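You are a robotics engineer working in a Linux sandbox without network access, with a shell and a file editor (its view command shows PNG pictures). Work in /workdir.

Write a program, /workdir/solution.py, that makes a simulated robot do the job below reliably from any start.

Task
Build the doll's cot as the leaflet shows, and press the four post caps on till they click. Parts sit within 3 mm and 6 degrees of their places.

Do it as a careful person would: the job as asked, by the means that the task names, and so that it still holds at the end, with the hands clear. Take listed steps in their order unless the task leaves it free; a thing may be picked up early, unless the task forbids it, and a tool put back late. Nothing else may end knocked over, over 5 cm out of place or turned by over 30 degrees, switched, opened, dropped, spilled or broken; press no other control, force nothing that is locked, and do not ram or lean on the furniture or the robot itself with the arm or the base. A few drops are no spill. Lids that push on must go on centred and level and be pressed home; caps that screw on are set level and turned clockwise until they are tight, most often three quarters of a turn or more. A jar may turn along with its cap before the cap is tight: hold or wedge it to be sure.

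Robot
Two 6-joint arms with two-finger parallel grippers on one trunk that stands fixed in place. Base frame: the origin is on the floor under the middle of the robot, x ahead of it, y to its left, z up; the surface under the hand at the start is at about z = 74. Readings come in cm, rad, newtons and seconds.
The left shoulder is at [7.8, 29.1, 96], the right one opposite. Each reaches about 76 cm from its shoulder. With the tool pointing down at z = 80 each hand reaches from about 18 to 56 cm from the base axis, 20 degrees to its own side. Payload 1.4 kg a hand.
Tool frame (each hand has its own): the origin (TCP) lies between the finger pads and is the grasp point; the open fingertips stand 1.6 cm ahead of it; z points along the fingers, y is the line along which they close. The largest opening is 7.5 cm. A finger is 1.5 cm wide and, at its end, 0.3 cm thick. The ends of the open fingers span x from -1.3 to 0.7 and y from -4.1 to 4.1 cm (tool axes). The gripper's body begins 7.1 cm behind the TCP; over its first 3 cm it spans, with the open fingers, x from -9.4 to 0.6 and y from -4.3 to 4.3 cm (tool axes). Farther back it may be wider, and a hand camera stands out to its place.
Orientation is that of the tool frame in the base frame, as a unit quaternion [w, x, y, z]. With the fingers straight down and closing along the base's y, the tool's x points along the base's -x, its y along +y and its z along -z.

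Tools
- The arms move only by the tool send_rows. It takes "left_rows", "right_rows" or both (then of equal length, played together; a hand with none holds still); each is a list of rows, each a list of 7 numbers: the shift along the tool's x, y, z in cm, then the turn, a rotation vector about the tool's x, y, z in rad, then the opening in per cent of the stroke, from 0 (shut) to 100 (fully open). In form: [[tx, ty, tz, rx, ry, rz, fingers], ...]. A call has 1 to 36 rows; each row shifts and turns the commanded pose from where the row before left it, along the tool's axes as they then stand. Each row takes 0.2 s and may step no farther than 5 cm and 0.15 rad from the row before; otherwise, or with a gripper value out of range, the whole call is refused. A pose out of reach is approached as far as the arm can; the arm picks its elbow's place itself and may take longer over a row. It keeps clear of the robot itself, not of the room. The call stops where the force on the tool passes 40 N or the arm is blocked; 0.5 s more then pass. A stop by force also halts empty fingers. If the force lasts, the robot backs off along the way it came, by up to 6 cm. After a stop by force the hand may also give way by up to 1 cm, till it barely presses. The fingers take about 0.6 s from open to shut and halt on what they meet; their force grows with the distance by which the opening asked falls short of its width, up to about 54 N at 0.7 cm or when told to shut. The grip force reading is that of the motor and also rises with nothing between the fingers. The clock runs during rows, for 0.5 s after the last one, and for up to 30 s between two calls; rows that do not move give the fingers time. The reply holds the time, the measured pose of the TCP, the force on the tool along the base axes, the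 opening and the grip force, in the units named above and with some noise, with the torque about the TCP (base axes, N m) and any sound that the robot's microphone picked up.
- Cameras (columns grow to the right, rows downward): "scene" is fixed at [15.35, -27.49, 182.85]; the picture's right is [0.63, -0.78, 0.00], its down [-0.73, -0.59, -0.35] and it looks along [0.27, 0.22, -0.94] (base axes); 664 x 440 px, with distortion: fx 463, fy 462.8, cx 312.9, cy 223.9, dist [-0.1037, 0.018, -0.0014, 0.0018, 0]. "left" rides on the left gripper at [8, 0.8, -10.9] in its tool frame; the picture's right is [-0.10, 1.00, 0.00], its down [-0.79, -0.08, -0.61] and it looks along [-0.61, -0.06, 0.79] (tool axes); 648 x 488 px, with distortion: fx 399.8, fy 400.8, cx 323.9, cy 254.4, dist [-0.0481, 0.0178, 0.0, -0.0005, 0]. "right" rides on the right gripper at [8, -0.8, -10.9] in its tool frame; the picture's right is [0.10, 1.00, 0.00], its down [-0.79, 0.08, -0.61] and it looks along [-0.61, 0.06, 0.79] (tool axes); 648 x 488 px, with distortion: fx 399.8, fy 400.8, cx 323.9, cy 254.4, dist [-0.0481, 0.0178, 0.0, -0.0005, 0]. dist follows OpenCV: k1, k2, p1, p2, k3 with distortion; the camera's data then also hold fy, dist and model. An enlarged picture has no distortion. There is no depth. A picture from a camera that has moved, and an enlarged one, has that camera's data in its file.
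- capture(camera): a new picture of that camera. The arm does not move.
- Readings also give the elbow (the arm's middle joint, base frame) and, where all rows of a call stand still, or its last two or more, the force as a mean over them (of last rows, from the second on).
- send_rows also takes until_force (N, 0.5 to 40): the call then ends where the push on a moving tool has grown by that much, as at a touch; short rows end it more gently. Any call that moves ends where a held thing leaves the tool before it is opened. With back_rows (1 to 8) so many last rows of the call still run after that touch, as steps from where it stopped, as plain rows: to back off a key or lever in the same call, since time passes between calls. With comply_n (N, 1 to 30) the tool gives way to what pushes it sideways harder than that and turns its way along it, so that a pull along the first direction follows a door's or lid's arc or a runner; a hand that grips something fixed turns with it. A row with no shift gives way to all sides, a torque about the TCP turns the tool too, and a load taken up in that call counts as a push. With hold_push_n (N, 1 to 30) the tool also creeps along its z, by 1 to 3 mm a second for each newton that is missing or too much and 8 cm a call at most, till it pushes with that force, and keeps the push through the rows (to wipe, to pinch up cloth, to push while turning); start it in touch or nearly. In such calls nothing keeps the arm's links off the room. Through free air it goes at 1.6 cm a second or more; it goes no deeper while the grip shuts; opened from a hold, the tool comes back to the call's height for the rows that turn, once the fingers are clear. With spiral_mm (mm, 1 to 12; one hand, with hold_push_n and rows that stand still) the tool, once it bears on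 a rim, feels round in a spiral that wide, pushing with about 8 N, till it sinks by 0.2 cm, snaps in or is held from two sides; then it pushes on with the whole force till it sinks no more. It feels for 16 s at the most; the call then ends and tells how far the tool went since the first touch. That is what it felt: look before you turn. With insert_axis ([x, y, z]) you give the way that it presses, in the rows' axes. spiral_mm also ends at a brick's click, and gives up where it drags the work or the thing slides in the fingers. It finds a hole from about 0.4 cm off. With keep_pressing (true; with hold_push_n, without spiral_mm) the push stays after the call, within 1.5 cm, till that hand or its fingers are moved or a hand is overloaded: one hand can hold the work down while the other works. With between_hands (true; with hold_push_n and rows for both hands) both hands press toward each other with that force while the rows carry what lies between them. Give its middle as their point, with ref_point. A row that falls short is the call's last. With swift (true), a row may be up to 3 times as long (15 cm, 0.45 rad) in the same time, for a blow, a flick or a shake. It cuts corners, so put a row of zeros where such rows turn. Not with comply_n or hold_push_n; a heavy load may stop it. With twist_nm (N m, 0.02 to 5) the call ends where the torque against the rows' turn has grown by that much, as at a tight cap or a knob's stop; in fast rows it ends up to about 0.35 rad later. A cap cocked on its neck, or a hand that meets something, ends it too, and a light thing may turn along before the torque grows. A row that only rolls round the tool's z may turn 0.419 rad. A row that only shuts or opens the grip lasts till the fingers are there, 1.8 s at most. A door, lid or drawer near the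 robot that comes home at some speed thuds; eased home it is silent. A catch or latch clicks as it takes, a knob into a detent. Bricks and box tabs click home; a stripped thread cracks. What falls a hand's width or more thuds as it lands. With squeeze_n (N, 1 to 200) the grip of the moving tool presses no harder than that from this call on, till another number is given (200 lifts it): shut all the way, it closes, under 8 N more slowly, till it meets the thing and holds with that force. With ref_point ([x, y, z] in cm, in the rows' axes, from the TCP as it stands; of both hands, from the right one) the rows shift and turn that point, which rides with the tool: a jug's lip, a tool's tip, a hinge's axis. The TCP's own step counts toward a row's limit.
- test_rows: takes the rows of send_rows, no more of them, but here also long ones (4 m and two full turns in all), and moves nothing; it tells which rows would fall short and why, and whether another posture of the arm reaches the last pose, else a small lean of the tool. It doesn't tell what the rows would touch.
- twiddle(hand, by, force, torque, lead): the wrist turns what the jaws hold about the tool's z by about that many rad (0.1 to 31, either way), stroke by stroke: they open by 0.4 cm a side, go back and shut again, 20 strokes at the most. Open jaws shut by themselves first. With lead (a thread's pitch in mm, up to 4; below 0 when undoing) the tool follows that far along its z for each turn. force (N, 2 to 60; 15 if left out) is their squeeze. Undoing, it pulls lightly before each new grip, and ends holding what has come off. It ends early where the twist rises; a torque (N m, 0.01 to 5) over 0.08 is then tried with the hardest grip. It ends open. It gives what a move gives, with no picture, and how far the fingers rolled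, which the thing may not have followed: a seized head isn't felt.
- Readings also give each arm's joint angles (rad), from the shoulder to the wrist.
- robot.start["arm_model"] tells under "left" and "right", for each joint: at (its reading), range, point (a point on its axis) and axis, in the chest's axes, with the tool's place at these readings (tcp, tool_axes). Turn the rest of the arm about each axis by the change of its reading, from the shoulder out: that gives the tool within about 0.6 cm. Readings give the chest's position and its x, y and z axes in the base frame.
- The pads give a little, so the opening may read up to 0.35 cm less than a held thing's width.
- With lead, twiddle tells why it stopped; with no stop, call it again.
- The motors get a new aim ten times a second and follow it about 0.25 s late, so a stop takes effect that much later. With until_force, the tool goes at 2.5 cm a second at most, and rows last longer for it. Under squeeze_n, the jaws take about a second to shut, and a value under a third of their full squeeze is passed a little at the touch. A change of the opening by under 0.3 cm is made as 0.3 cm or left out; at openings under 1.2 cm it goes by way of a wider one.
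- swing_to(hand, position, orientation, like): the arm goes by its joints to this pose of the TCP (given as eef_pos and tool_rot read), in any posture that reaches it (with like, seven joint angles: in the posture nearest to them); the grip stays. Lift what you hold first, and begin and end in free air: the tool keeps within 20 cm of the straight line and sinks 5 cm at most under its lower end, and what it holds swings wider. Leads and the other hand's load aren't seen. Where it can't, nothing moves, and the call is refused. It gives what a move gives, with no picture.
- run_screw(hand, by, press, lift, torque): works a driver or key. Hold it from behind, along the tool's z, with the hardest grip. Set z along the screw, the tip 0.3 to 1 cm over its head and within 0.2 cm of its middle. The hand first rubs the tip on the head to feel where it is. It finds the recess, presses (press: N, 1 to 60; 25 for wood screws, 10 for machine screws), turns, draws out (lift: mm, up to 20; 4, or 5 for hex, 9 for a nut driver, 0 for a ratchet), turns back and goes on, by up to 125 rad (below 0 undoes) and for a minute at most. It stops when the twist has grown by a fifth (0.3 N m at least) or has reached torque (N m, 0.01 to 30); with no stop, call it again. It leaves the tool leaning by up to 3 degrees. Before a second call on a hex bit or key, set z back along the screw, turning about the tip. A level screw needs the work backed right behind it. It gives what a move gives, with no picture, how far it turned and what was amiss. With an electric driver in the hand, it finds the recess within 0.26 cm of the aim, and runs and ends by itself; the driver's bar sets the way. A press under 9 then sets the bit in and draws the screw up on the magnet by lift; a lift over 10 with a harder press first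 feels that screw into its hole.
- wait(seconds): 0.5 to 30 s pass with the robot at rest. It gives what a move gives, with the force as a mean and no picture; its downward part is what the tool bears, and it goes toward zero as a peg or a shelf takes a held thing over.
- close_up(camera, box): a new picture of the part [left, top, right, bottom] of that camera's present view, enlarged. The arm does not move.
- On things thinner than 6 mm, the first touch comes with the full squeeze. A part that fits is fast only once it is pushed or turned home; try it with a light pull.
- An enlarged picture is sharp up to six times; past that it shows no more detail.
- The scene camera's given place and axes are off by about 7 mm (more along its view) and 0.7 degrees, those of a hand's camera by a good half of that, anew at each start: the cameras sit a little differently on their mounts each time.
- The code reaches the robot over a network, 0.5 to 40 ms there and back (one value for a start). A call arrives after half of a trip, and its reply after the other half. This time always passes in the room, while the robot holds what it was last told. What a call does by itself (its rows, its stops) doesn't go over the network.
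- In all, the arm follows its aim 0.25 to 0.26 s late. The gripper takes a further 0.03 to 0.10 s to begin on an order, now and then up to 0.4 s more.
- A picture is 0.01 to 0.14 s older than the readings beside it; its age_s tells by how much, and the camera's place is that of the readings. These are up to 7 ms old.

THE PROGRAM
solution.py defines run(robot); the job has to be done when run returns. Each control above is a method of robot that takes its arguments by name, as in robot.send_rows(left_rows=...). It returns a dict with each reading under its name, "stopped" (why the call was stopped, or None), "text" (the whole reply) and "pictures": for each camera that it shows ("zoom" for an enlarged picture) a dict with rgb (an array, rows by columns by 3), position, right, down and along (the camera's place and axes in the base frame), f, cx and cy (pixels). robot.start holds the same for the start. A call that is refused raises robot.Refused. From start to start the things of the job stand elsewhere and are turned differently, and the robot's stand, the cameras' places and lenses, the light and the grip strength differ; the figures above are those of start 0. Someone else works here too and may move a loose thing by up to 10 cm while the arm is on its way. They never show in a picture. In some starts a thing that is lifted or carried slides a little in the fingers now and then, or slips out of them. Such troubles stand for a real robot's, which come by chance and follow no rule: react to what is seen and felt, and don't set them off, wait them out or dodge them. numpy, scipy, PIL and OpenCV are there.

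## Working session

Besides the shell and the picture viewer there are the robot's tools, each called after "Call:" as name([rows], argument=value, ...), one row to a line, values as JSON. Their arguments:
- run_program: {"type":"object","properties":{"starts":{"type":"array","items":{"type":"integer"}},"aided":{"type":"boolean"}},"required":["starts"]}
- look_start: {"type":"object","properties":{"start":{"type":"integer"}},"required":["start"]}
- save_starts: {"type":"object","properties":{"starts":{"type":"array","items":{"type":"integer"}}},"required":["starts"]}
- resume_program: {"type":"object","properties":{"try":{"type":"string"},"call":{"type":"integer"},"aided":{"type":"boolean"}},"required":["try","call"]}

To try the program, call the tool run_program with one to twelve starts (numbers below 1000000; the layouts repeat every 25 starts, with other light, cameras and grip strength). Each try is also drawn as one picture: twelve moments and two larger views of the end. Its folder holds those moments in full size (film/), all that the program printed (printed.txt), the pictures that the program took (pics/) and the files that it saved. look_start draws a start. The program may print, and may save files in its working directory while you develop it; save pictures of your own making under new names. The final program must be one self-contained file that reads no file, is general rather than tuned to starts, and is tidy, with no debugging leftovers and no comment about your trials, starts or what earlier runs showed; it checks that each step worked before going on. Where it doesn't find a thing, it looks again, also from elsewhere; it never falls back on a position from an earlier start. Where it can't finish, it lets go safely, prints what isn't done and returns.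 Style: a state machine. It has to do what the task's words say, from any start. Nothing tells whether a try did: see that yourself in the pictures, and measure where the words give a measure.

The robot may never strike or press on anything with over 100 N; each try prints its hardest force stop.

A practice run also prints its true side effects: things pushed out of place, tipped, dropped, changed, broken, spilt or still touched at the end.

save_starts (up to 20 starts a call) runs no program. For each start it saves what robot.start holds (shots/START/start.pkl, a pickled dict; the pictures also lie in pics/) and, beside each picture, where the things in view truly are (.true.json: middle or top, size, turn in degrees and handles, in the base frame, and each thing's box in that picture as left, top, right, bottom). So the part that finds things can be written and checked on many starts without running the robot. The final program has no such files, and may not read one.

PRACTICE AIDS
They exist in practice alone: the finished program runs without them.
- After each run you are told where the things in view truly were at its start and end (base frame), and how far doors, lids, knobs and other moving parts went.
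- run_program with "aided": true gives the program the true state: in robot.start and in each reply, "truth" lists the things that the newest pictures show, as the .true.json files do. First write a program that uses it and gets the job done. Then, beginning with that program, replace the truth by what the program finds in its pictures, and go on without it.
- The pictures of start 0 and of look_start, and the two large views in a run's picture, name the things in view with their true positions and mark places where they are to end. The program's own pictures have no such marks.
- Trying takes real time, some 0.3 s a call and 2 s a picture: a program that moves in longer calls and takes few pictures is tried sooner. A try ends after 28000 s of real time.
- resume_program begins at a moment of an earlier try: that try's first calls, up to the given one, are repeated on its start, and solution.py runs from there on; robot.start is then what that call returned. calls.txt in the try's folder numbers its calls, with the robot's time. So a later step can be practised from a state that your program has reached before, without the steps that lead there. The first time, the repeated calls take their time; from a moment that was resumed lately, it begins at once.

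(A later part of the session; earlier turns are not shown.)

```bash
cd /workdir; grep -n "== carry" runs/027_start103/log.txt | tail -5; awk -F'[][ ]' '$2>=1147 && $2<1345' runs/027_start103/log.txt | cut -c1-200 | grep -v "frame in" | head -120
```

```text
672:[1037 p204 70s] == carry right post cap [51. -5.] to [-11.9  -6.4  14.9] pitch 0.30 at [0. 0. 2.] cost 4.0
727:[1119 p219 73s] == carry right post cap [58. -5.] to [11.9 -6.4 14.9] pitch 0.68 at [0.  0.  1.9] cost 4.7
760:[1162 p227 75s] == carry right post cap [ 37. -53.] to [-11.9   6.4  14.9] pitch 0.00 at [0.  0.  1.9] cost 2.8
794:[1201 p235 76s] == carry right post cap [46.  1.] to [-11.9   6.4  14.9] pitch 0.30 at [0. 0. 2.] cost 5.5
881:[1323 p273 87s] == carry right post cap [ 37. -37.] to [-11.9   6.4  14.9] pitch 0.15 at [0.  0.  1.9] cost 4.2
[1147 p225 74s] placed 71 0.79 [ 0.002  0.     0.028  0.    -0.     0.   ] (array([ 5. , -0.1,  6.9]), 0) 0.79 other 62 56 [ 0.067  0.081 -0.581 -0.021  0.027  0.001]
[1147 p225 74s] == choose
[1147 p225 74s] == approach right post cap [ 37. -53.] to [-11.9   6.4  14.9] pitch 0.00 at [0.  0.  1.9] cost 2.8
[1150 p226 74s]   loose post cap 226 n=68 1.00 1.00 1.00 x=0.4
[1152 p227 75s]   loose post cap 227 n=64 1.00 1.00 1.00 x=0.2
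[1152 p227 75s] change [ 0.23  -0.275 -0.007 -0.    -0.    -0.003]
[1152 p227 75s] == grip
[1156 p227 75s] descent [ 0.668 -0.342  0.127 -0.058 -0.071  0.021]
[1159 p227 75s] grasp miss [-0.051 -0.046  0.117  0.015  0.014  0.005]
[1161 p227 75s] opening 2.16 2.3
[1162 p227 75s] == carry right post cap [ 37. -53.] to [-11.9   6.4  14.9] pitch 0.00 at [0.  0.  1.9] cost 2.8
[1166 p229 75s]   held in 229 n=54 0.87 0.87 0.64 x=0.4 [-0.021  0.021 -0.007 -0.002 -0.001 -0.   ] ERR (array([6.62, 0.93, 7.48]), 0)
[1168 p230 75s]   held in 230 n=57 0.91 0.89 0.73 x=0.3 [-0.031  0.025  0.001 -0.003 -0.001 -0.001] ERR (array([-4.72,  0.2 ,  9.56]), 0)
[1168 p230 75s] == enter
[1171 p231 75s]   held in 231 n=59 0.92 0.88 0.74 x=0.2 [-0.039  0.028  0.009 -0.004 -0.001 -0.001] ERR (array([-4.89,  0.01,  8.49]), 0)
[1171 p231 75s] miss [ 0.004 -0.012  0.007 -0.006  0.005 -0.003] seen [ 0.007 -0.016  0.012 -0.005  0.013 -0.007]
[1176 p231 75s]   press -1.1399758770348623
[1176 p231 75s] == seat
[1177 p231 75s]   down 0.03954788649389229
[1178 p231 75s]   home -0.0314577784076846 [-0.9, 1.8, 4.0] 
[1179 p231 75s]   home -0.10140819148716673 [-1.1, 0.8, 8.3] 
[1180 p231 75s] HEARD snap
[1180 p231 75s]   home -0.2616823897874525 [-1.2, 1.2, 12.9] snap
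[1183 p231 75s] == check
[1184 p232 75s] placed 52 0.88 [ 0.003  0.006 -0.112 -0.003 -0.    -0.   ] (array([-4.9,  0. ,  6.9]), 0) 0.88 other 68 46 [ 0.001  0.153 -0.858 -0.086 -0.014  0.001]
[1186 p233 76s] placed 56 0.91 [ 0.01   0.007 -0.097 -0.004  0.005 -0.   ] (array([-4.9,  0. ,  6.9]), 0) 0.91 other 68 51 [-0.042  0.248 -0.623 -0.086 -0.01   0.   ]
[1186 p233 76s] TROUBLE the post cap sits askew
[1186 p233 76s] == recover
[1188 p233 76s] == choose
[1188 p233 76s] == approach right post cap [46.  1.] to [-11.9   6.4  14.9] pitch 0.30 at [0. 0. 2.] cost 5.5
[1191 p234 76s]   loose post cap 234 n=68 1.00 1.00 1.00 x=0.2
[1193 p235 76s]   loose post cap 235 n=68 0.97 0.90 0.91 x=0.3
[1193 p235 76s] change [ 0.122 -0.14   0.031  0.     0.     0.006]
[1193 p235 76s] == grip
[1196 p235 76s] descent [ 0.289 -0.173 -0.261 -0.017 -0.001 -0.034]
[1198 p235 76s] grasp miss [-0.006 -0.062 -0.06  -0.012  0.036 -0.02 ]
[1200 p235 76s] opening 2.2 2.3
[1201 p235 76s] == carry right post cap [46.  1.] to [-11.9   6.4  14.9] pitch 0.30 at [0. 0. 2.] cost 5.5
[1205 p237 76s]   held in 237 n=61 0.93 0.93 0.82 x=0.5 [-0.036  0.017 -0.022 -0.    -0.     0.   ] ERR (array([4.56, 2.44, 7.41]), 0)
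[1207 p238 77s]   held in 238 n=45 1.00 1.00 1.00 x=0.2 [-0.033  0.021 -0.023 -0.     0.     0.   ] ERR (array([-4.87,  0.33,  9.6 ]), 0)
[1207 p238 77s] == enter
[1214 p239 79s]   held in 239 n=44 0.98 0.98 0.95 x=0.2 [-0.027  0.023 -0.027 -0.     0.    -0.   ] ERR (array([-4.91,  0.02,  9.  ]), 0)
[1218 p241 79s]   held in 240 n=52 0.83 0.83 0.45 x=0.7 [-0.119  0.027 -0.398 -0.    -0.006  0.   ] ERR (array([-4.95, -0.1 ,  9.29]), 0)
[1218 p241 79s]   held in 241 n=46 0.98 0.96 0.95 x=0.5 [ 0.15   0.012 -0.288 -0.     0.009 -0.   ] ERR (array([-4.73, -0.03,  9.1 ]), 0)
[1218 p241 79s] miss [ 0.007 -0.006 -0.498  0.004  0.064 -0.001] seen [-0.045 -0.175 -0.603 -0.035  0.087  0.012]
[1225 p243 80s]   held in 242 n=52 0.79 0.79 0.36 x=1.3 [-0.085  0.016 -1.054 -0.001  0.013  0.   ] ERR (array([-4.98,  0.01,  9.31]), 0)
[1225 p243 80s]   held in 243 n=45 0.96 0.93 0.84 x=0.9 [ 0.115  0.004 -0.541 -0.002  0.043  0.001] ERR (array([-4.93,  0.03,  8.77]), 0)
[1225 p243 80s] miss [ 0.018 -0.018 -0.008 -0.004 -0.02   0.073] seen [ 0.041 -0.108 -0.268 -0.199 -0.062  0.077]
[1231 p245 80s]   held in 244 n=55 0.65 0.65 0.17 x=0.5 [ 0.136  0.001 -0.579 -0.002  0.043  0.001] ERR (array([-4.98,  0.01,  9.16]), 0)
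[1231 p245 80s]   held in 245 n=48 0.98 0.96 0.92 x=0.3 [ 0.122 -0.    -0.548 -0.003  0.048  0.002] ERR (array([-5.  ,  0.  ,  9.13]), 0)
[1231 p245 80s] miss [-0.02  -0.044 -0.63   0.035  0.022 -0.029] seen [-0.001 -0.001 -0.633  0.007  0.024 -0.016]
[1236 p245 80s]   press 1.1440150785862304
[1240 p247 81s]   held in 246 n=55 0.78 0.78 0.45 x=0.4 [ 0.094 -0.001 -0.53  -0.003  0.056  0.002] ERR (array([-5.05, -0.11,  9.27]), 0)
[1240 p247 81s]   held in 247 n=53 0.96 0.96 0.88 x=0.3 [ 0.078 -0.001 -0.531 -0.003  0.063  0.002] ERR (array([-5.05, -0.11,  9.28]), 0)
[1247 p249 81s]   held in 248 n=52 0.79 0.79 0.38 x=0.3 [ 0.014  0.002 -0.707 -0.003  0.059  0.002] ERR (array([-5.1 , -0.1 ,  9.27]), 0)
[1247 p249 81s]   held in 249 n=49 0.96 0.90 0.86 x=1.2 [ 0.132 -0.01  -0.643 -0.003  0.063  0.003] ERR (array([-5.04, -0.06,  9.18]), 0)
[1247 p249 81s] miss [-0.069 -0.    -0.581  0.026  0.074  0.003] seen [-0.058 -0.067 -0.682  0.028  0.077 -0.031]
[1252 p249 81s]   press 1.2233770263900485
[1256 p251 82s]   held in 250 n=51 0.80 0.80 0.44 x=0.4 [ 0.054 -0.008 -0.571 -0.003  0.072  0.002] ERR (array([-5.02,  0.02,  9.31]), 0)
[1256 p251 82s]   held in 251 n=54 0.98 0.93 0.94 x=0.4 [ 0.073 -0.006 -0.562 -0.004  0.066  0.003] ERR (array([-5.01,  0.02,  9.3 ]), 0)
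[1263 p253 82s]   held in 252 n=51 0.78 0.78 0.37 x=0.5 [ 0.123 -0.001 -0.795 -0.004  0.073  0.003] ERR (array([-5.06, -0.  ,  9.31]), 0)
[1263 p253 82s]   held in 253 n=55 0.93 0.87 0.83 x=1.1 [ 0.194 -0.018 -0.7   -0.004  0.051  0.005] ERR (array([-5.06, -0.  ,  9.22]), 0)
[1263 p253 82s] miss [-0.049 -0.024 -0.626  0.011  0.056 -0.028] seen [ 0.002 -0.132 -0.717  0.095  0.087 -0.014]
[1270 p255 83s]   held in 254 n=51 0.78 0.78 0.43 x=1.0 [ 0.099 -0.011 -1.259 -0.005  0.058  0.005] ERR (array([-5.03,  0.05,  9.32]), 0)
[1270 p255 83s]   held in 255 n=46 0.93 0.93 0.81 x=1.0 [ 0.161 -0.017 -0.638 -0.007  0.047  0.006] ERR (array([-5.19,  0.01,  8.72]), 0)
[1270 p255 83s] miss [ 0.043 -0.082 -0.276 -0.001  0.019 -0.028] seen [ 0.017 -0.019 -0.224  0.022  0.04  -0.021]
[1271 p255 83s] STOPPED stopped in row 2 (right hand): the held thing left the tool; the commanded pose is now the measured one
[1271 p255 83s] HEARD thud
[1271 p255 83s] TEXT ['heard: thud']
[1272 p255 83s] HEARD thud, thud
[1272 p255 83s] TEXT ['heard: thud, thud']
[1272 p255 83s] TROUBLE the right arm stopped in row 2 (right hand): the held thing left the tool; the commanded pose is now the measured one
[1272 p255 83s] == recover
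[1273 p255 83s] HEARD thud, thud, thud
[1273 p255 83s] TEXT ['heard: thud, thud, thud']
[1273 p255 83s] LOST post cap [ 38.266 -40.284  86.836]
[1276 p255 83s] == choose
[1276 p255 83s] == search
[1296 p263 85s] == choose
[1296 p263 85s] == search
[1312 p271 86s] == choose
[1312 p271 86s] == approach right post cap [ 38. -38.] to [-11.9   6.4  14.9] pitch 0.15 at [0.  0.  1.9] cost 4.2
[1317 p273 87s] change [ 0.004 -0.001 -0.     0.    -0.     0.   ]
[1317 p273 87s] == grip
[1319 p273 87s] descent [ 0.029  0.037  0.014 -0.01  -0.022 -0.039]
[1320 p273 87s] grasp miss [ 0.061 -0.093 -0.007 -0.02  -0.013 -0.023]
[1322 p273 87s] opening 2.2 2.3
[1323 p273 87s] == carry right post cap [ 37. -37.] to [-11.9   6.4  14.9] pitch 0.15 at [0.  0.  1.9] cost 4.2
[1330 p276 100s] TROUBLE the frame is gone
[1330 p276 100s] == recover
[1332 p276 100s] == choose
[1332 p276 100s] == search
[1337 p278 106s] STOPPED stopped in row 9 (right hand): the held thing left the tool; the commanded pose is now the measured one
[1338 p278 106s] TROUBLE the right arm stopped in row 9 (right hand): the held thing left the tool; the commanded pose is now the measured one
[1338 p278 106s] == recover
[1339 p278 106s] LOST post cap [ 33.307 -20.819  96.229]
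[1341 p278 106s] == choose
[1341 p278 106s] == search
[1343 p279 109s] == choose
[1343 p279 109s] == approach right post cap [ 47. -28.] to [-11.9   6.4  14.9] pitch 0.75 at [0.  0.  1.8] cost 5.3
```

```bash
cd /workdir; find runs/027_start110 -maxdepth 1 -type f ! -name 'state_*' | head -20; find runs/027_start110/film -type f | sort | tail -4; awk -F'[][ ]' '$2>=885 && $2<960' runs/027_start110/log.txt | cut -c1-200 | grep -v "frame in" | head -60
```

```text
runs/027_start110/log.txt
runs/027_start110/calls.txt
runs/027_start110/solution.py
runs/027_start110/views.pk
runs/027_start110/printed.txt
runs/027_start110/film.png
runs/027_start110/film/08_1194s.png
runs/027_start110/film/09_1468s.png
runs/027_start110/film/10_1805s.png
runs/027_start110/film/11_2142s.png
[886 p178 70s]   press -1.7384745667733341
[886 p178 70s] == seat
[887 p178 70s]   down 0.06104499692843035
[888 p178 70s]   home 0.016719049339627645 [-0.5, 0.8, 2.6] 
[891 p178 70s] == check
[892 p179 70s] placed 171 0.96 [-0.003 -0.004  0.     0.004  0.     0.   ] (array([ 0.06, -0.  ,  0.  ]), 0) 0.76 other 165 164 [-0.015 -0.029  0.02   0.005  0.006  0.   ]
[892 p179 70s] == choose
[892 p179 71s] == approach right post cap [ 35. -15.] to [11.9 -6.4 14.9] pitch 0.75 at [0.  0.  1.8] cost 4.8
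[895 p180 71s]   loose post cap 180 n=68 1.00 1.00 1.00 x=0.2
[897 p181 71s]   loose post cap 181 n=71 1.00 0.96 1.00 x=0.3
[897 p181 71s] change [ 0.142  0.097 -0.007 -0.     0.    -0.011]
[897 p181 71s] == grip
[899 p181 71s] descent [ 0.178 -0.086 -0.022  0.013  0.002 -0.013]
[902 p181 71s] grasp miss [-0.238 -0.094 -0.176 -0.015  0.095 -0.026]
[904 p181 71s] opening 2.08 2.3
[905 p181 71s] == carry right post cap [ 35. -15.] to [11.9 -6.4 14.9] pitch 0.75 at [0.  0.  1.8] cost 4.8
[909 p183 71s]   held in 183 n=67 0.87 0.87 0.79 x=0.4 [-0.009  0.016 -0.029 -0.001 -0.     0.001] ERR (array([-7.22,  1.19,  7.33]), 0)
[910 p183 71s] STOPPED stopped in row 10 (right hand): the held thing left the tool; the commanded pose is now the measured one
[910 p183 71s] HEARD thud, thud
[910 p183 71s] TEXT ['heard: thud, thud']
[911 p183 71s] TROUBLE the right arm stopped in row 10 (right hand): the held thing left the tool; the commanded pose is now the measured one
[911 p183 71s] == recover
[912 p183 71s] LOST post cap [43.903  7.838 92.035]
[914 p183 71s] == choose
[914 p183 71s] == search
[932 p191 73s] == choose
[932 p191 73s] == search
[953 p199 74s] == choose
[953 p199 75s] == approach right post cap [ 52. -26.] to [-11.9  -6.4  14.9] pitch 0.45 at [0.  0.  1.9] cost 4.1
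[956 p200 75s]   loose post cap 200 n=68 1.00 1.00 1.00 x=0.0
[958 p201 75s]   loose post cap 201 n=68 0.75 0.75 0.29 x=0.3
[958 p201 75s] change [-0.212 -0.045 -0.073 -0.     0.     0.521]
[958 p201 75s] == choose
[958 p201 75s] == approach left post cap [68. 16.] to [11.9 -6.4 14.9] pitch 0.75 at [0.  0.  1.8] cost 6.7
```

View /workdir/runs/027_start110/film.png

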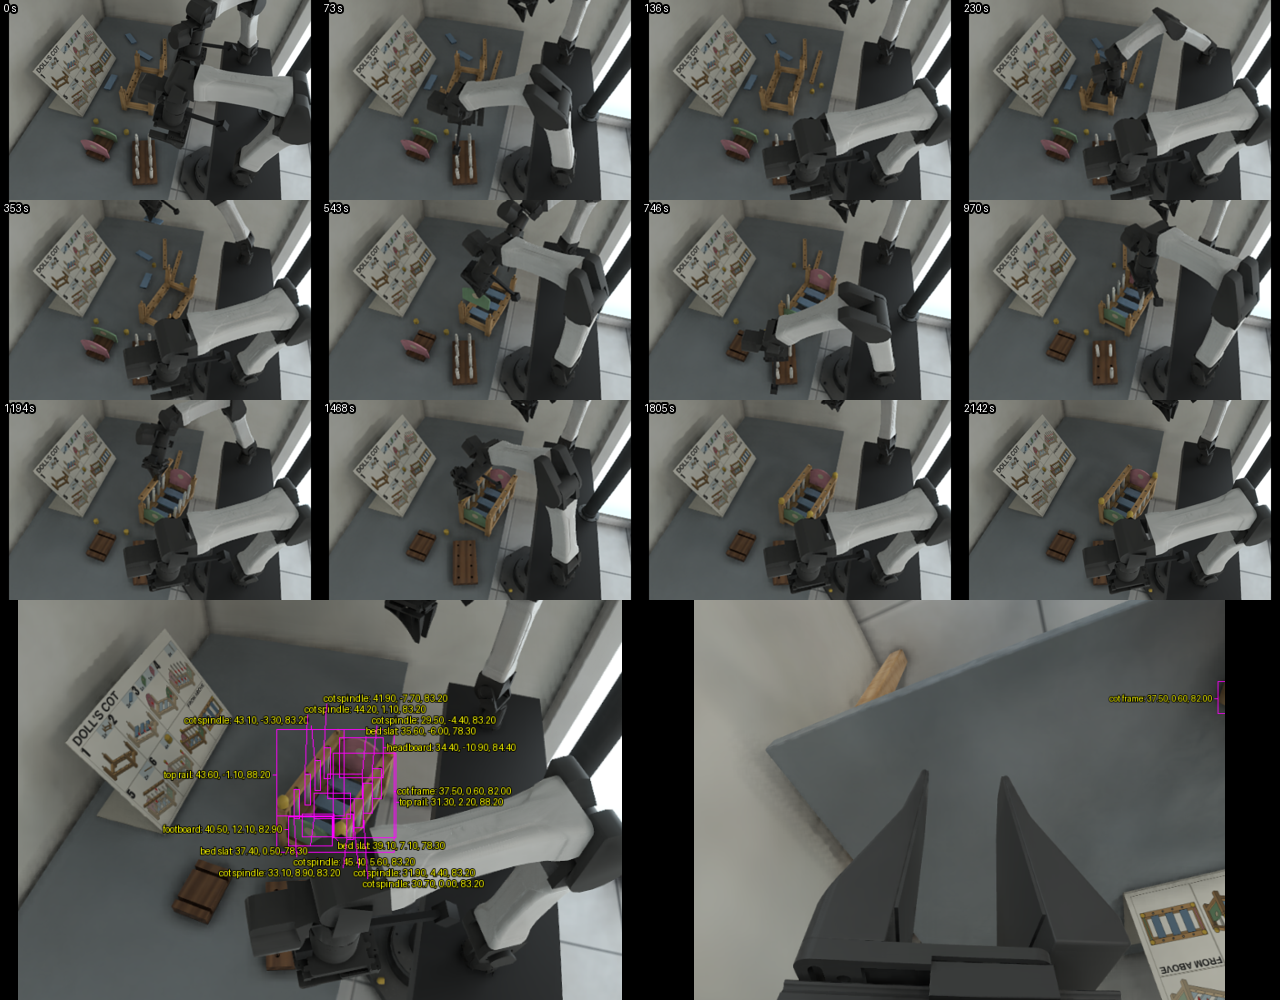

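```bash
cd /workdir; awk -F'[][ ]' '$2>=958 && $2<1165' runs/027_start110/log.txt | cut -c1-170 | grep -E "==|TROUBLE|loose|change" | head -70
```

```text
[958 p201 75s]   loose post cap 201 n=68 0.75 0.75 0.29 x=0.3
[958 p201 75s] change [-0.212 -0.045 -0.073 -0.     0.     0.521]
[958 p201 75s] == choose
[958 p201 75s] == approach left post cap [68. 16.] to [11.9 -6.4 14.9] pitch 0.75 at [0.  0.  1.8] cost 6.7
[963 p202 75s]   loose post cap 202 n=68 1.00 1.00 1.00 x=0.1
[965 p203 76s]   loose post cap 203 None
[968 p204 76s]   loose post cap 204 n=68 1.00 1.00 1.00 x=0.1
[968 p204 76s] change [ 0.07  -0.098  0.015  0.    -0.    -0.011]
[968 p204 76s] == grip
[977 p204 76s] == carry left post cap [68. 16.] to [11.9 -6.4 14.9] pitch 0.75 at [0.  0.  1.8] cost 6.7
[983 p207 76s] == enter
[1004 p210 77s] == seat
[1010 p210 77s] == check
[1011 p211 77s] == choose
[1011 p211 77s] == approach left post cap [53. 18.] to [11.9  6.4 14.9] pitch 0.30 at [0. 0. 2.] cost 3.5
[1014 p212 77s]   loose post cap 212 n=68 1.00 1.00 1.00 x=0.1
[1016 p213 77s]   loose post cap 213 n=68 0.72 0.72 0.25 x=0.3
[1016 p213 77s] change [-0.167 -0.142 -0.087 -0.     0.     0.046]
[1016 p213 77s] == grip
[1026 p213 77s] == carry left post cap [53. 18.] to [11.9  6.4 14.9] pitch 0.30 at [0. 0. 2.] cost 3.5
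[1032 p216 78s] == enter
[1092 p226 80s] == seat
[1098 p226 80s] == check
[1099 p227 81s] == choose
[1099 p227 81s] == approach right post cap [ 52. -26.] to [-11.9   6.4  14.9] pitch 0.30 at [0. 0. 2.] cost 3.4
[1103 p228 81s]   loose post cap 228 n=68 1.00 1.00 1.00 x=0.1
[1105 p229 81s]   loose post cap 229 n=68 0.76 0.76 0.32 x=0.1
[1105 p229 81s] change [ 0.045  0.004  0.02   0.    -0.    -0.004]
[1105 p229 81s] == grip
[1113 p229 81s] == carry right post cap [ 52. -26.] to [-11.9   6.4  14.9] pitch 0.30 at [0. 0. 2.] cost 3.4
[1119 p232 82s] == enter
[1130 p233 82s] == seat
[1137 p233 82s] == check
[1138 p234 82s] == choose
[1138 p234 82s] TROUBLE there is no way to go on
[1138 p234 82s] == recover
[1140 p234 82s] == choose
[1140 p234 82s] == search
[1158 p242 84s] == choose
[1158 p242 84s] TROUBLE there is no way to go on
[1158 p242 84s] == recover
[1160 p242 84s] == choose
[1160 p242 84s] == search
```

```bash
cd /workdir; python3 tools/brief.py runs/027_start102 runs/027_start112 | cut -c1-330
```

```text
# runs/027_start102

51 r ost cap p0.00 c1.2 set (-0.0,0.1,0.01)
73 r ost cap p0.45 c1.7 set (-0.1,-0.1,-0.00)
96 r frame p0.65 c5.0 set (-0.4,0.3,-0.00)
116 r slat p0.45 c3.9. P-0.11.. P-0.22... P-0.18... P-0.83 H-0.00 ok n57 s0.95 z-0.01 T(0.1,-0.0,0.0,0)
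223 r slat p0.75 c2.2.. P-0.89 H-0.09 ok n80 s1.0 z-0.05 T(0.1,-0.1,0.0,0)
264 r slat p0.45 c2.3. P-0.87 H-0.11 ok n82 s1.0 z-0.06 T(0.1,-0.1,0.0,0)
299 l adboard p0.50 c11.8 HAND314 p0.95..... P-0.17/0.41 C-0.04/0.50... P-0.23/0.46 C-0.11/0.53.. P-0.12/0.44 C-0.02/0.51... P-0.76/-0.02 S-1.23/-0.74 C-1.15/-0.67 H-0.07 ok n75 s0.95 z0.09 T(0.1,-0.1,-0.0,0)
466 l otboard p0.40 c2.7... P-0.63/-0.18 S-1.20/-0.82 C-1.15/-0.71 H-0.07 ok n73 s0.74 z0.11 T(0.0,0.1,0.0,0)
528 l spindle p0.60 c2.8... P-1.25 H-0.08 ok n104 s0.98 z0.04 T(0.1,0.1,-0.1,0)
575 l spindle p0.75 c2.9. P-1.27 H-0.05 ok n104 s1.0 z0.01 T(0.1,0.0,-0.1,0)
607 l spindle p0.90 c3.2. P-1.29 H-0.07 ok n105 s1.0 z0.10 T(0.1,0.0,-0.1,0)
648 r spindle p0.60 c2.9.. P-0.27... P-1.18 H0.02 ok n113 s0.93 z0.03 T(0.1,-0.1,-0.1,0)
712 l spindle p0.15 c1.6.. P-0.08. P-0.06.. P-0.06.. P-1.09 H0.08 ok n115 s0.88 z-0.04 T(0.0,0.0,-0.1,0)
806 l spindle p0.30 c1.7.. P-1.18 H0.04 ok n118 s0.99 z0.10 T(0.0,0.0,-0.1,0)
848 l spindle p0.45 c2.1... P-1.17 H0.04 ok n119 s0.92 z0.10 T(0.0,0.0,-0.1,0)
896 l spindle p0.60 c2.7... P-1.18 H0.03 ok n120 s1.0 z0.14 T(0.0,-0.1,-0.1,0)
945 r op rail p0.75 c9.6 !964 the right arm stopped in row 6 (right hand): the held thing le! !965  rail [ 68.703 -43.745  83.011]! SEARCH967
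983 r op rail p0.75 c11.5 moved(-9.3,0.1)
988 r op rail p0.75 c20.1 drag(1.7,-1.5,-0.19)
1002 r op rail p0.75 c4.0.. P-1.84 H-0.17 ok n193 s0.98 z-0.01 T(0.1,0.0,0.0,0)
1042 r op rail p0.15 c2.2. P-1.57 H0.01 ok n177 s0.95 z0.01 T(-0.0,0.0,0.0,0)
1078 r ost cap p0.75 c3.9... snap P-1.23 H-0.12 ok n70 s0.79 z-0.00 T(5.1,0.1,6.9,0)
1125 r ost cap p0.45 c3.9
1130 r ost cap p0.45 c3.9. P-1.25 H-0.10 H-0.20 snap H-0.35 ok n54 s0.93 z-0.10 T(-5.0,-0.1,6.9,0)
1168 l ost cap p0.60 c3.6.. P-1.10 H-0.05 snap H-0.19 ok n72 s0.67 z0.03 T(4.9,0.0,6.9,0)
1211 r ost cap p0.15 c3.4. P-1.16 H-0.04 H-0.11 snap H-0.20 ok n68 s0.94 z-0.01 T(-0.0,6.3,5.7,0) END 1253
# runs/027_start112

51 r slat p0.84 c3.1 heldnone22 set (0.0,-0.1,0.01)
76 r ost cap p0.00 c1.1 set (0.0,0.2,-0.00)
100 r ost cap p0.75 c2.9 !112 the fingers missed the post cap!
120 r ost cap p0.30 c4.5 none30 moved(0.3,-4.2)
129 r ost cap p0.00 c1.5 none33 none34 none35 !136 the post cap is gone! SEARCH138
145 r ost cap p0.00 c1.5 none39 none41 none42 !166 the fingers missed the post cap!
171 r ost cap p0.00 c2.0 none44 none46 none47 heldnone49 none50 set (-0.1,0.1,0.00)
206 r frame p0.45 c4.6 set (-0.2,0.5,-0.00)
230 r slat p0.45 c7.7. P-0.94 H-0.21 ok n81 s1.0 z-0.05 T(0.1,-0.1,0.0,0)
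268 r slat p0.60 c2.2. P-0.24.. P-0.95 H-0.14 ok n80 s1.0 z-0.06 T(0.1,-0.1,0.0,0)
320 r slat p0.45 c2.9.. P-0.36. P-0.26. P-0.92 H-0.13 ok n81 s1.0 z-0.05 T(0.0,-0.1,0.0,0)
388 l adboard p0.60 c1.5.... P-0.58/-0.12 S-1.14/-0.79 C-1.09/-0.72 H-0.15 ok n76 s0.67 z0.08 T(0.0,-0.0,-0.0,0)
448 l otboard p0.90 c11.3 HAND465 p0.65... P-1.01/-0.27 S-1.55/-1.09 C-1.52/-1.10 H-0.12 ok n72 s0.92 z0.04 T(0.0,0.0,0.0,0)
521 r spindle p0.90 c2.9 heldnone119 heldnone120. P-1.32 H-0.16 ok n5 s0.0 z-0.00 T(0.0,0.0,-0.1,0) ok n117 s0.87 z0.06 T(0.0,0.0,-0.1,0)
569 l spindle p0.90 c3.2... P-1.24 H-0.07 ok n105 s1.0 z0.07 T(0.0,0.0,-0.1,0)
613 l spindle p0.75 c4.0. P-1.08 H-0.18 ok n112 s0.88 z-0.07 T(0.0,0.0,-0.1,0)
653 l spindle p0.90 c4.3... P-1.32 H-0.06 ok n110 s0.85 z0.01 T(0.1,0.0,-0.1,0)
700 l spindle p0.15 c1.7.. P-1.25 H-0.03 ok n106 s0.95 z-0.11 T(0.0,0.0,-0.1,0)
743 l spindle p0.30 c1.8.. P-1.21 H0.00 ok n118 s0.97 z0.10 T(0.0,0.0,-0.1,0)
781 l spindle p0.45 c2.1... P-0.10.. P-1.17 H0.02 ok n118 s0.91 z0.07 T(0.0,0.0,-0.1,0)
848 l spindle p0.60 c2.8... P-1.22 H-0.03 ok n120 s0.93 z0.10 T(0.0,-0.0,-0.1,0)
897 r op rail p0.60 c2.9... P-2.21 H-0.16 ok n167 s0.97 z-0.02 T(-0.0,0.0,0.0,0)
946 r op rail p0.15 c2.2. P-2.07 H-0.06 ok n186 s0.96 z0.01 T(0.0,0.0,0.0,0)
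981 l ost cap p0.75 c5.5. P-1.26 H-0.15 H-0.30 snap H-0.51 ok n55 s0.91 z-0.09 T(5.0,0.0,6.9,0)
1021 r ost cap p0.30 c3.6... P-1.09 H-0.03 snap H-0.25 ok n57 s0.91 z-0.12 T(-4.9,0.0,6.9,0)
1070 r ost cap p0.00 c2.7 none218 none220 none221 heldnone224 heldnone226 heldnone227 heldnone228 !1108 the post cap is out of sight! heldnone231 heldnone232 heldnone233 !1121 the post cap is out of sight! heldnone234 none235 set (1.1,-0.1,-0.00)
1136 l ost cap p0.15 c3.5... P-1.08 H0.08 H-0.01 snap H-0.15 ok n68 s0.91 z-0.02 T(5.0,0.0,6.9,0)
1188 r ost cap p0.00 c2.7 none246 none248 none249 heldnone252 heldnone253 heldnone255 heldnone257. heldnone259. P-0.20 heldnone261 heldnone263. heldnone265. heldnone267. P-0.19 heldnone269 heldnone271. heldnone273. heldnone275. P-0.23 heldnone277 heldnone279. heldnone281. heldnone283. P-0.22 heldnone285 heldnone287. P-0.25 heldn
1651 r ost cap p0.00 c3.8 none381 !1670 the fingers missed the post cap!
1675 r ost cap p0.15 c4.2 !1687 the fingers missed the post cap!
1692 r ost cap p0.30 c3.4 none386 desc(0.2,-0.1,0.6) !1711 the fingers missed the post cap!
1716 r ost cap p0.15 c4.8 none389 !1735 the fingers missed the post cap!
1740 r ost cap p0.00 c3.3 none391 none393 none394 heldnone397 heldnone398 heldnone400 heldnone402. P-0.16 heldnone404 heldnone406. heldnone408. heldnone410. P-0.20 heldnone412 heldnone414. P-0.23 heldnone416 heldnone418. heldnone420. P-0.24 heldnone422 heldnone424. heldnone426. P-0.21 heldnone428 heldnone430. heldnone432. heldno
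2181 r ost cap p0.00 c4.2 none521 none522 none524 none525 none526 desc(0.2,0.1,0.5) heldnone529 heldnone530 heldnone532 heldnone533 heldnone534 !2225 the post cap is out of sight! heldnone536 heldnone537 heldnone539 heldnone541. P-0.19 heldnone543 heldnone545. heldnone547. heldnone549. P-0.19 heldnone551 heldnone553. P-0.17 held
```

```bash
cd /workdir; python3 tools/brief.py runs/027_start111 runs/027_start124 runs/027_start101 | cut -c1-330
```

```text
# runs/027_start111

50 r slat p0.30 c18.1 drag(-0.5,-0.0,-0.01)
64 r slat p0.45 c11.5... P-0.34... P-0.22.. P-0.19... P-0.58 H0.18 H0.06 ok n82 s0.41 z-0.11 T(-0.1,0.2,-0.6,7) ok n88 s0.35 z0.14 T(-0.1,0.2,-0.6,7) !184 the slat sits askew!
186 r slat p0.45 c15.3 desc(0.5,-0.0,0.3)... P0.60.. heldnone55 heldnone57. P0.73 heldnone59 heldnone61. heldnone63. heldnone65. P0.78 heldnone69. heldnone71.. P0.77. heldnone79. heldnone81. P0.37 heldnone85. heldnone87. heldnone89. P0.24. heldnone95. heldnone97. P0.20 heldnone101. heldnone103. heldnone105. P0.10 heldnone107 hel
# runs/027_start124

50 r ost cap p0.30 c1.9 set (0.1,-0.2,0.00)
73 r slat p0.45 c2.8.. P-0.47 H0.21 H-0.25 ok n82 s1.0 z-0.04 T(0.1,0.1,0.0,0)
112 r slat p0.75 c2.5. P-0.87 H-0.08 ok n80 s1.0 z-0.05 T(-0.0,-0.1,0.0,0)
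144 l slat p0.45 c6.9 !155 the left arm fell short!
157 l slat p0.45 c9.4 !168 the left arm fell short!
170 l slat p0.45 c9.3 !181 the left arm fell short!
183 l slat p0.60 c3.9 set (-0.2,-0.1,-0.00)
209 r slat p0.45 c6.5.. P-0.79 H-0.07 ok n82 s1.0 z-0.00 T(0.0,-0.0,0.0,0)
251 r otboard p0.60 c1.9.... P-0.16/0.36 C-0.10/0.43. P-0.54/-0.10 S-1.09/-0.74 C-1.07/-0.69 H-0.10 ok n72 s0.85 z0.00 T(0.0,0.0,0.0,0)
333 l adboard p0.70 c3.5 none80.... P-0.87/-0.39 S-1.35/-0.94 C-1.35/-0.91 H-0.20 ok n69 s0.39 z-0.03 T(0.0,0.1,-0.0,0) ok n70 s1.0 z0.01 T(0.0,0.1,-0.0,0)
404 r spindle p0.45 c2.5. P-0.28.. P-1.32 H-0.10 ok n111 s0.95 z0.01 T(-0.0,0.0,-0.1,0)
460 r spindle p0.45 c2.4 none107. P-1.27 H-0.08 ok n118 s1.0 z0.02 T(0.0,0.0,-0.1,0)
502 r spindle p0.45 c2.2.. P-1.16 H0.02 ok n109 s1.0 z0.04 T(-0.0,0.0,-0.1,0)
545 r spindle p0.45 c2.1... P-1.11 H0.08 ok n116 s0.99 z0.06 T(-0.0,-0.0,-0.1,0)
594 r spindle p0.00 c1.7. P-0.10... P-1.11 H0.05 ok n112 s0.99 z0.11 T(0.0,-0.1,-0.1,0)
656 r spindle p0.30 c1.8. P-1.16 H-0.00 ok n117 s0.97 z0.09 T(0.0,-0.1,-0.1,0)
695 l spindle p0.60 c2.9.. P-1.30 H-0.11 ok n116 s0.94 z-0.03 T(0.0,0.0,-0.1,0)
739 l spindle p0.45 c2.3 heldnone162 heldnone164. heldnone166. heldnone168. P-1.40 H-0.19 ok n122 s0.92 z0.04 T(-0.0,-0.1,-0.1,0)
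794 r op rail p0.00 c2.2 desc(0.6,-0.6,0.4)... P-2.45 H-0.08 ok n192 s0.93 z0.04 T(-0.0,0.0,0.0,0)
846 r op rail p0.00 c1.7 desc(0.7,-0.5,0.2).. P-1.56 H0.03 ok n182 s0.95 z0.05 T(0.0,0.0,0.0,0)
885 r ost cap p0.00 c3.2... P-0.52 H0.59 snap H-0.48 ok n50 s0.94 z-0.20 T(-5.0,0.0,6.9,0) ok n68 s0.93 z-0.02 T(-5.0,-0.0,6.9,0)
937 r ost cap p0.45 c4.3... P-1.26 H-0.07 snap H-0.30 ok n70 s0.83 z0.03 T(0.0,-6.3,5.7,0)
992 r ost cap p0.00 c2.9. P-0.88 H-0.11 H-0.16 snap H-0.29 ok n51 s0.9 z-0.08 T(-5.0,0.0,6.9,0) ok n68 s1.0 z0.02 T(-5.0,-0.0,6.9,0)
1035 r ost cap p0.00 c4.4... P-1.05 H0.05 snap H-0.12 ok n68 s0.97 z0.02 T(5.0,0.0,6.9,0) END 1080
# runs/027_start101

51 r slat p0.55 c18.4 none21 drag(-1.7,2.7,0.04)
69 r ost cap p0.68 c3.1 set (-0.2,-0.0,-0.00)
92 r frame p0.00 c2.7 set (0.2,0.3,-0.00)
113 r slat p0.45 c3.2. P-0.75 H0.00 ok n82 s1.0 z-0.03 T(0.1,-0.1,0.0,0)
150 r slat p0.00 c1.7. P-0.94 H-0.16 ok n84 s1.0 z-0.07 T(0.0,-0.1,0.0,0)
187 r slat p0.45 c2.3.. P-0.91 H-0.17 ok n82 s1.0 z-0.07 T(0.1,-0.0,0.0,0)
227 l otboard p0.40 c1.9... P-0.46/0.04 S-1.25/-0.93 C-1.19/-0.87 H-0.24 ok n73 s0.84 z0.05 T(-0.0,-0.2,0.0,0)
288 l adboard p1.00 c4.7 moved(-0.1,-1.7)
295 l adboard p1.25 c9.0 moved(-0.1,1.7)
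299 l adboard p1.00 c4.7 moved(0.1,-1.5)
304 l adboard p1.20 c7.5 moved(-0.1,1.5)
308 l adboard p1.00 c4.7 moved(0.1,-1.4).. P-0.21/0.33 C-0.04/0.53. P-0.99/-0.57 S-1.31/-1.10 C-1.19/-0.96 H-0.34 ok n74 s0.81 z0.07 T(-0.0,-0.0,-0.0,0)
380 l spindle p0.45 c2.3... P-1.24 H-0.07 ok n114 s1.0 z0.06 T(-0.0,-0.1,-0.1,0)
428 l spindle p0.60 c2.7. P-0.29... P-0.25... P-0.33. P-0.35... P-1.32 H-0.15 ok n111 s1.0 z0.04 T(-0.1,-0.0,-0.1,0)
545 l spindle p0.60 c2.8 heldnone127. heldnone129. heldnone131. P-1.28 H-0.10 ok n22 s0.23 z-0.08 T(-0.1,-0.0,-0.1,0) ok n120 s1.0 z0.05 T(-0.1,-0.0,-0.1,0)
604 r spindle p0.45 c2.3 none136 heldnone140 heldnone141 heldnone142 !634 the spindle is out of sight! heldnone146 heldnone147. heldnone149 heldnone150 !660 the spindle is out of sight!... P-0.16.. P-1.21 H0.02 ok n114 s0.89 z0.00 T(0.0,-0.1,-0.1,0)
718 l spindle p0.00 c1.4.. P-1.25 H-0.03 ok n112 s0.96 z0.13 T(0.0,-0.1,-0.1,0)
763 l spindle p0.00 c1.4... P-0.29.. P-1.28 H-0.06 ok n112 s0.99 z0.10 T(-0.0,0.0,-0.1,0)
823 l spindle p0.00 c1.6. P-1.20 H-0.00 ok n112 s0.95 z0.00 T(-0.0,-0.0,-0.1,0)
861 l spindle p0.30 c2.0... P-1.17 H0.08 ok n116 s0.97 z0.14 T(0.0,-0.0,-0.1,0)
908 r op rail p0.45 c2.2. P-2.00 H-0.11 ok n169 s0.98 z-0.04 T(-0.1,-0.1,0.0,0)
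947 r op rail p0.15 c1.8.. P-1.65 H0.07 ok n186 s0.92 z0.04 T(-0.0,-0.1,0.0,0)
989 r ost cap p0.75 c4.0. snap P-1.28 H-0.14 ok n70 s0.83 z0.04 T(5.0,-0.1,6.9,0)
1028 r ost cap p0.75 c4.1 none220. P-1.10 H0.01 snap H-0.21 ok n56 s0.84 z-0.10 T(-5.0,-0.1,6.9,0)
1072 r ost cap p0.75 c4.4.. P-1.04 H0.05 snap H-0.19 ok n55 s0.91 z-0.13 T(5.0,-0.1,6.9,0)
1121 r ost cap p0.15 c3.2... P-0.95 H0.19 H0.12 snap H-0.03 ok n68 s0.9 z-0.00 T(-5.0,-0.0,6.9,0) END 1173
```

```bash
cd /workdir; sed -n '/^def restore/,$p' tools/dbg.py; cat tools/mont.py; awk -F'[][ ]' '$2>=604 && $2<720' runs/027_start101/log.txt | cut -c1-200 | grep -v "frame in" | head -60
```

```text
def restore(ns,d,n,state=None):
    """job as it was just before picture n was used; the view"""
    V=pickle.load(open(d+'/views.pk','rb')); v=[v for v in V if v['pic']==n][0]
    fs=sorted(f for f in glob.glob(d+'/state_[0-9]*.pk') if int(f.split('/')[-1].split('_')[1])<v['call'])
    import os; fs.sort(key=os.path.getmtime)
    job,_,_=loadjob(ns,state or fs[-1]); job.calibration.x=v['x'].copy()
    if 'P' in v: job.calibration.P=v['P'].copy(); job.calibration.gripped=v['gripped']; job.link.readings=v['readings']
    else:
        T=ns['forward'](v['hand'],v['q']); x,y,z,w=ns['Rotation'].from_matrix(T[:3,:3]).as_quat()
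        job.link.readings=dict(job.link.readings); job.link.readings.update({v['hand']+'_eef_pos':T[:3,3],v['hand']+'_tool_rot':[w,x,y,z]})
    job.sight.frame.place=job.calibration.frame()
    for t in job.sight.kit:
        if isinstance(t.parent,ns['Arm']): t.place=job.calibration.held()
    return job,views_of(ns,d,job.calibration)(n)
def spyfits(ns):
    fits=[]; init=ns['Fit'].__init__
    def f(self,*a,**k):
        init(self,*a,**k); fits.append(self); print('   fit',self.count,self.hits,round(self.share,2),round(self.colour,2),round(self.support,2),self.x.round(2))
    ns['Fit'].__init__=f; return fits
import sys, cv2, numpy as np
def mont(files, out, cols=3, scale=1.0, labels=None):
    ims=[cv2.imread(f) if isinstance(f,str) else f for f in files]
    h=max(i.shape[0] for i in ims); w=max(i.shape[1] for i in ims)
    rows=(len(ims)+cols-1)//cols
    M=np.zeros((rows*h,cols*w,3),np.uint8)
    for k,i in enumerate(ims):
        i=i.copy()
        lab=labels[k] if labels else (files[k][-32:] if isinstance(files[k],str) else str(k))
        cv2.putText(i,lab,(4,14),0,0.5,(0,255,255),1)
        M[k//cols*h:k//cols*h+i.shape[0],k%cols*w:k%cols*w+i.shape[1]]=i
    if scale!=1: M=cv2.resize(M,None,fx=scale,fy=scale,interpolation=cv2.INTER_AREA if scale<1 else cv2.INTER_CUBIC)
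    cv2.imwrite(out,M)
if __name__=='__main__':
    mont(sys.argv[4:],sys.argv[1],int(sys.argv[2]),float(sys.argv[3]))
[604 p134 59s] placed 120 1.0 [-0.001 -0.001  0.049 -0.001  0.004  0.   ] (array([-0.07, -0.04, -0.05]), 0) 1.0 other 121 120 [-0.107  0.022 -0.415 -0.004 -0.004 -0.   ]
[604 p134 59s] == choose
[604 p134 60s] == approach right spindle [34. 13.] to [-6.9 -6.4  3.8] pitch 0.45 at [0.  0.  8.3] cost 2.3
[608 p135 60s]   loose spindle stand 135 n=532 0.74 0.70 0.52 x=0.3
[610 p136 61s]   loose spindle stand 136 None
[613 p137 62s]   loose spindle stand 137 n=515 0.77 0.74 0.59 x=0.3
[613 p137 62s] change [ 0.03  -0.005  0.368  0.008  0.002  0.002]
[613 p137 62s] == grip
[618 p137 62s] descent [ 0.021 -0.083  0.115  0.018 -0.02  -0.023]
[621 p137 62s] grasp miss [-0.019  0.222 -0.123  0.07  -0.061  0.01 ]
[623 p137 62s] opening 1.08 1.24
[624 p137 62s] == carry right spindle [34. 13.] to [-6.9 -6.4  3.8] pitch 0.45 at [0.  0.  8.3] cost 2.3
[628 p139 62s]   held in 139 n=99 0.86 0.67 0.28 x=0.6 [ 0.051  0.001  0.042  0.001  0.    -0.   ] ERR (array([-0.19, -0.06,  0.08]), 14)
[630 p140 63s]   held in 140 None [ 0.051  0.001  0.042  0.001  0.    -0.   ] ERR (array([-0.14, -0.01, -0.13]), 1)
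[634 p142 64s]   held in 141 None [ 0.051  0.001  0.042  0.001  0.    -0.   ] ERR (array([-0.1 , -0.01, -0.13]), 1)
[634 p142 64s]   held in 142 None [ 0.051  0.001  0.042  0.001  0.    -0.   ] ERR (array([-0.1 , -0.01, -0.13]), 1)
[634 p142 64s] TROUBLE the spindle is out of sight
[634 p142 64s] == recover
[636 p142 64s] == choose
[636 p142 64s] == carry right spindle [ 43. -14.] to [-6.9 -6.4  3.8] pitch 0.45 at [0.  0.  8.3] cost 1.7
[642 p144 64s]   held in 144 n=99 0.91 0.71 0.31 x=0.1 [ 0.057  0.002  0.047  0.001  0.    -0.   ] ERR (array([-0.1 , -0.08,  0.08]), 13)
[644 p145 65s]   held in 145 n=44 0.93 0.50 0.85 x=0.1 [ 0.058  0.     0.048  0.001  0.    -0.   ] ERR (array([-0.2 , -0.01, -0.08]), 1)
[644 p145 65s] == enter
[650 p146 65s]   held in 146 None [ 0.058  0.     0.048  0.001  0.    -0.   ] ERR (array([-0.07, -0.03, -0.12]), 0)
[654 p148 66s]   held in 147 None [ 0.057  0.     0.048  0.001  0.    -0.   ] ERR (array([-0.17,  0.  , -0.07]), 0)
[654 p148 66s]   held in 148 n=34 0.94 0.47 0.91 x=0.0 [ 0.057 -0.001  0.048  0.001  0.    -0.   ] ERR (array([-0.17, -0.  , -0.07]), 0)
[654 p148 66s] miss [ 0.177  0.05  -0.113  0.021 -0.061 -0.027] seen [ 0.36  -0.111 -0.084  0.023 -0.07  -0.05 ]
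[660 p150 66s]   held in 149 None [ 0.057 -0.001  0.048  0.001  0.    -0.   ] ERR (array([-0.15, -0.01, -0.08]), 1)
[660 p150 66s]   held in 150 None [ 0.057 -0.001  0.048  0.001  0.    -0.   ] ERR (array([-0.15, -0.01, -0.08]), 1)
[660 p150 66s] TROUBLE the spindle is out of sight
[660 p150 66s] == recover
[663 p150 66s] == choose
[663 p150 66s] == carry right spindle [ 43. -14.] to [-6.9 -6.4  3.8] pitch 0.45 at [0.  0.  8.3] cost 1.7
[669 p152 67s]   held in 152 n=97 0.87 0.84 0.28 x=0.1 [ 0.059  0.002  0.046  0.001 -0.    -0.001] ERR (array([-0.13,  0.  ,  0.17]), 13)
[671 p153 67s]   held in 153 n=95 0.87 0.59 0.29 x=0.1 [ 0.06   0.006  0.046  0.001 -0.001 -0.001] ERR (array([-0.02,  0.06,  0.  ]), 0)
[671 p153 67s] == enter
[678 p154 67s]   held in 154 n=96 0.81 0.51 0.32 x=0.1 [ 0.063  0.008  0.046  0.002 -0.001 -0.001] ERR (array([-0.01,  0.07,  0.07]), 1)
[678 p154 67s] miss [ 0.019  0.151  0.137  0.05  -0.011  0.035] seen [ 0.034  0.246  0.178  0.058 -0.018  0.045]
[683 p155 68s]   held in 155 n=96 0.80 0.52 0.33 x=0.1 [ 0.064  0.01   0.044  0.002 -0.001 -0.001] ERR (array([0.03, 0.06, 0.05]), 0)
[683 p155 68s] miss [ 0.24   0.059 -0.011 -0.012 -0.046  0.006] seen [ 0.238  0.055  0.001 -0.01  -0.046  0.004]
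[688 p156 68s]   held in 156 n=97 0.82 0.49 0.31 x=0.1 [ 0.065  0.01   0.043  0.002 -0.001 -0.001] ERR (array([0.04, 0.03, 0.03]), 0)
[688 p156 68s] miss [ 0.134  0.041  0.072  0.001 -0.036  0.018] seen [ 0.092  0.059  0.023  0.    -0.026  0.021]
[693 p156 68s]   press -0.15690323522208582
[696 p157 68s]   held in 157 n=97 0.85 0.54 0.33 x=0.1 [ 0.067  0.011  0.043  0.002 -0.002 -0.001] ERR (array([ 0.01,  0.1 , -0.01]), 1)
[702 p158 68s]   held in 158 n=96 0.84 0.51 0.30 x=0.1 [ 0.068  0.011  0.041  0.002 -0.002 -0.001] ERR (array([-0.04,  0.04, -0.01]), 0)
[702 p158 68s] miss [ 0.295  0.08  -0.124  0.035 -0.089  0.021] seen [ 0.278  0.056 -0.137  0.033 -0.084  0.017]
[707 p159 68s]   held in 159 n=96 0.80 0.51 0.33 x=0.1 [ 0.07   0.011  0.04   0.002 -0.002 -0.002] ERR (array([-0.04,  0.02, -0.05]), 0)
[707 p159 68s] miss [ 0.014  0.085 -0.063  0.032 -0.008  0.016] seen [-0.021  0.059 -0.099  0.028 -0.001  0.014]
[712 p159 68s]   press -1.212836076288849
[712 p159 68s] == seat
[713 p159 68s]   down 0.11529490166800827
[714 p159 68s]   home 0.016260001882315578 [2.2, 1.3, 4.7] 
[717 p159 68s] == check
[718 p160 69s] placed 114 0.89 [-0.006  0.004  0.001 -0.     0.004  0.   ] (array([ 0.02, -0.05, -0.05]), 0) 0.7 other 106 101 [-0.061  0.015  0.065  0.     0.006  0.001]
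[718 p160 69s] == choose
[718 p160 69s] == approach left spindle [38. 27.] to [6.9 6.4 3.8] pitch 0.00 at [0. 0. 9.] cost 1.4
```

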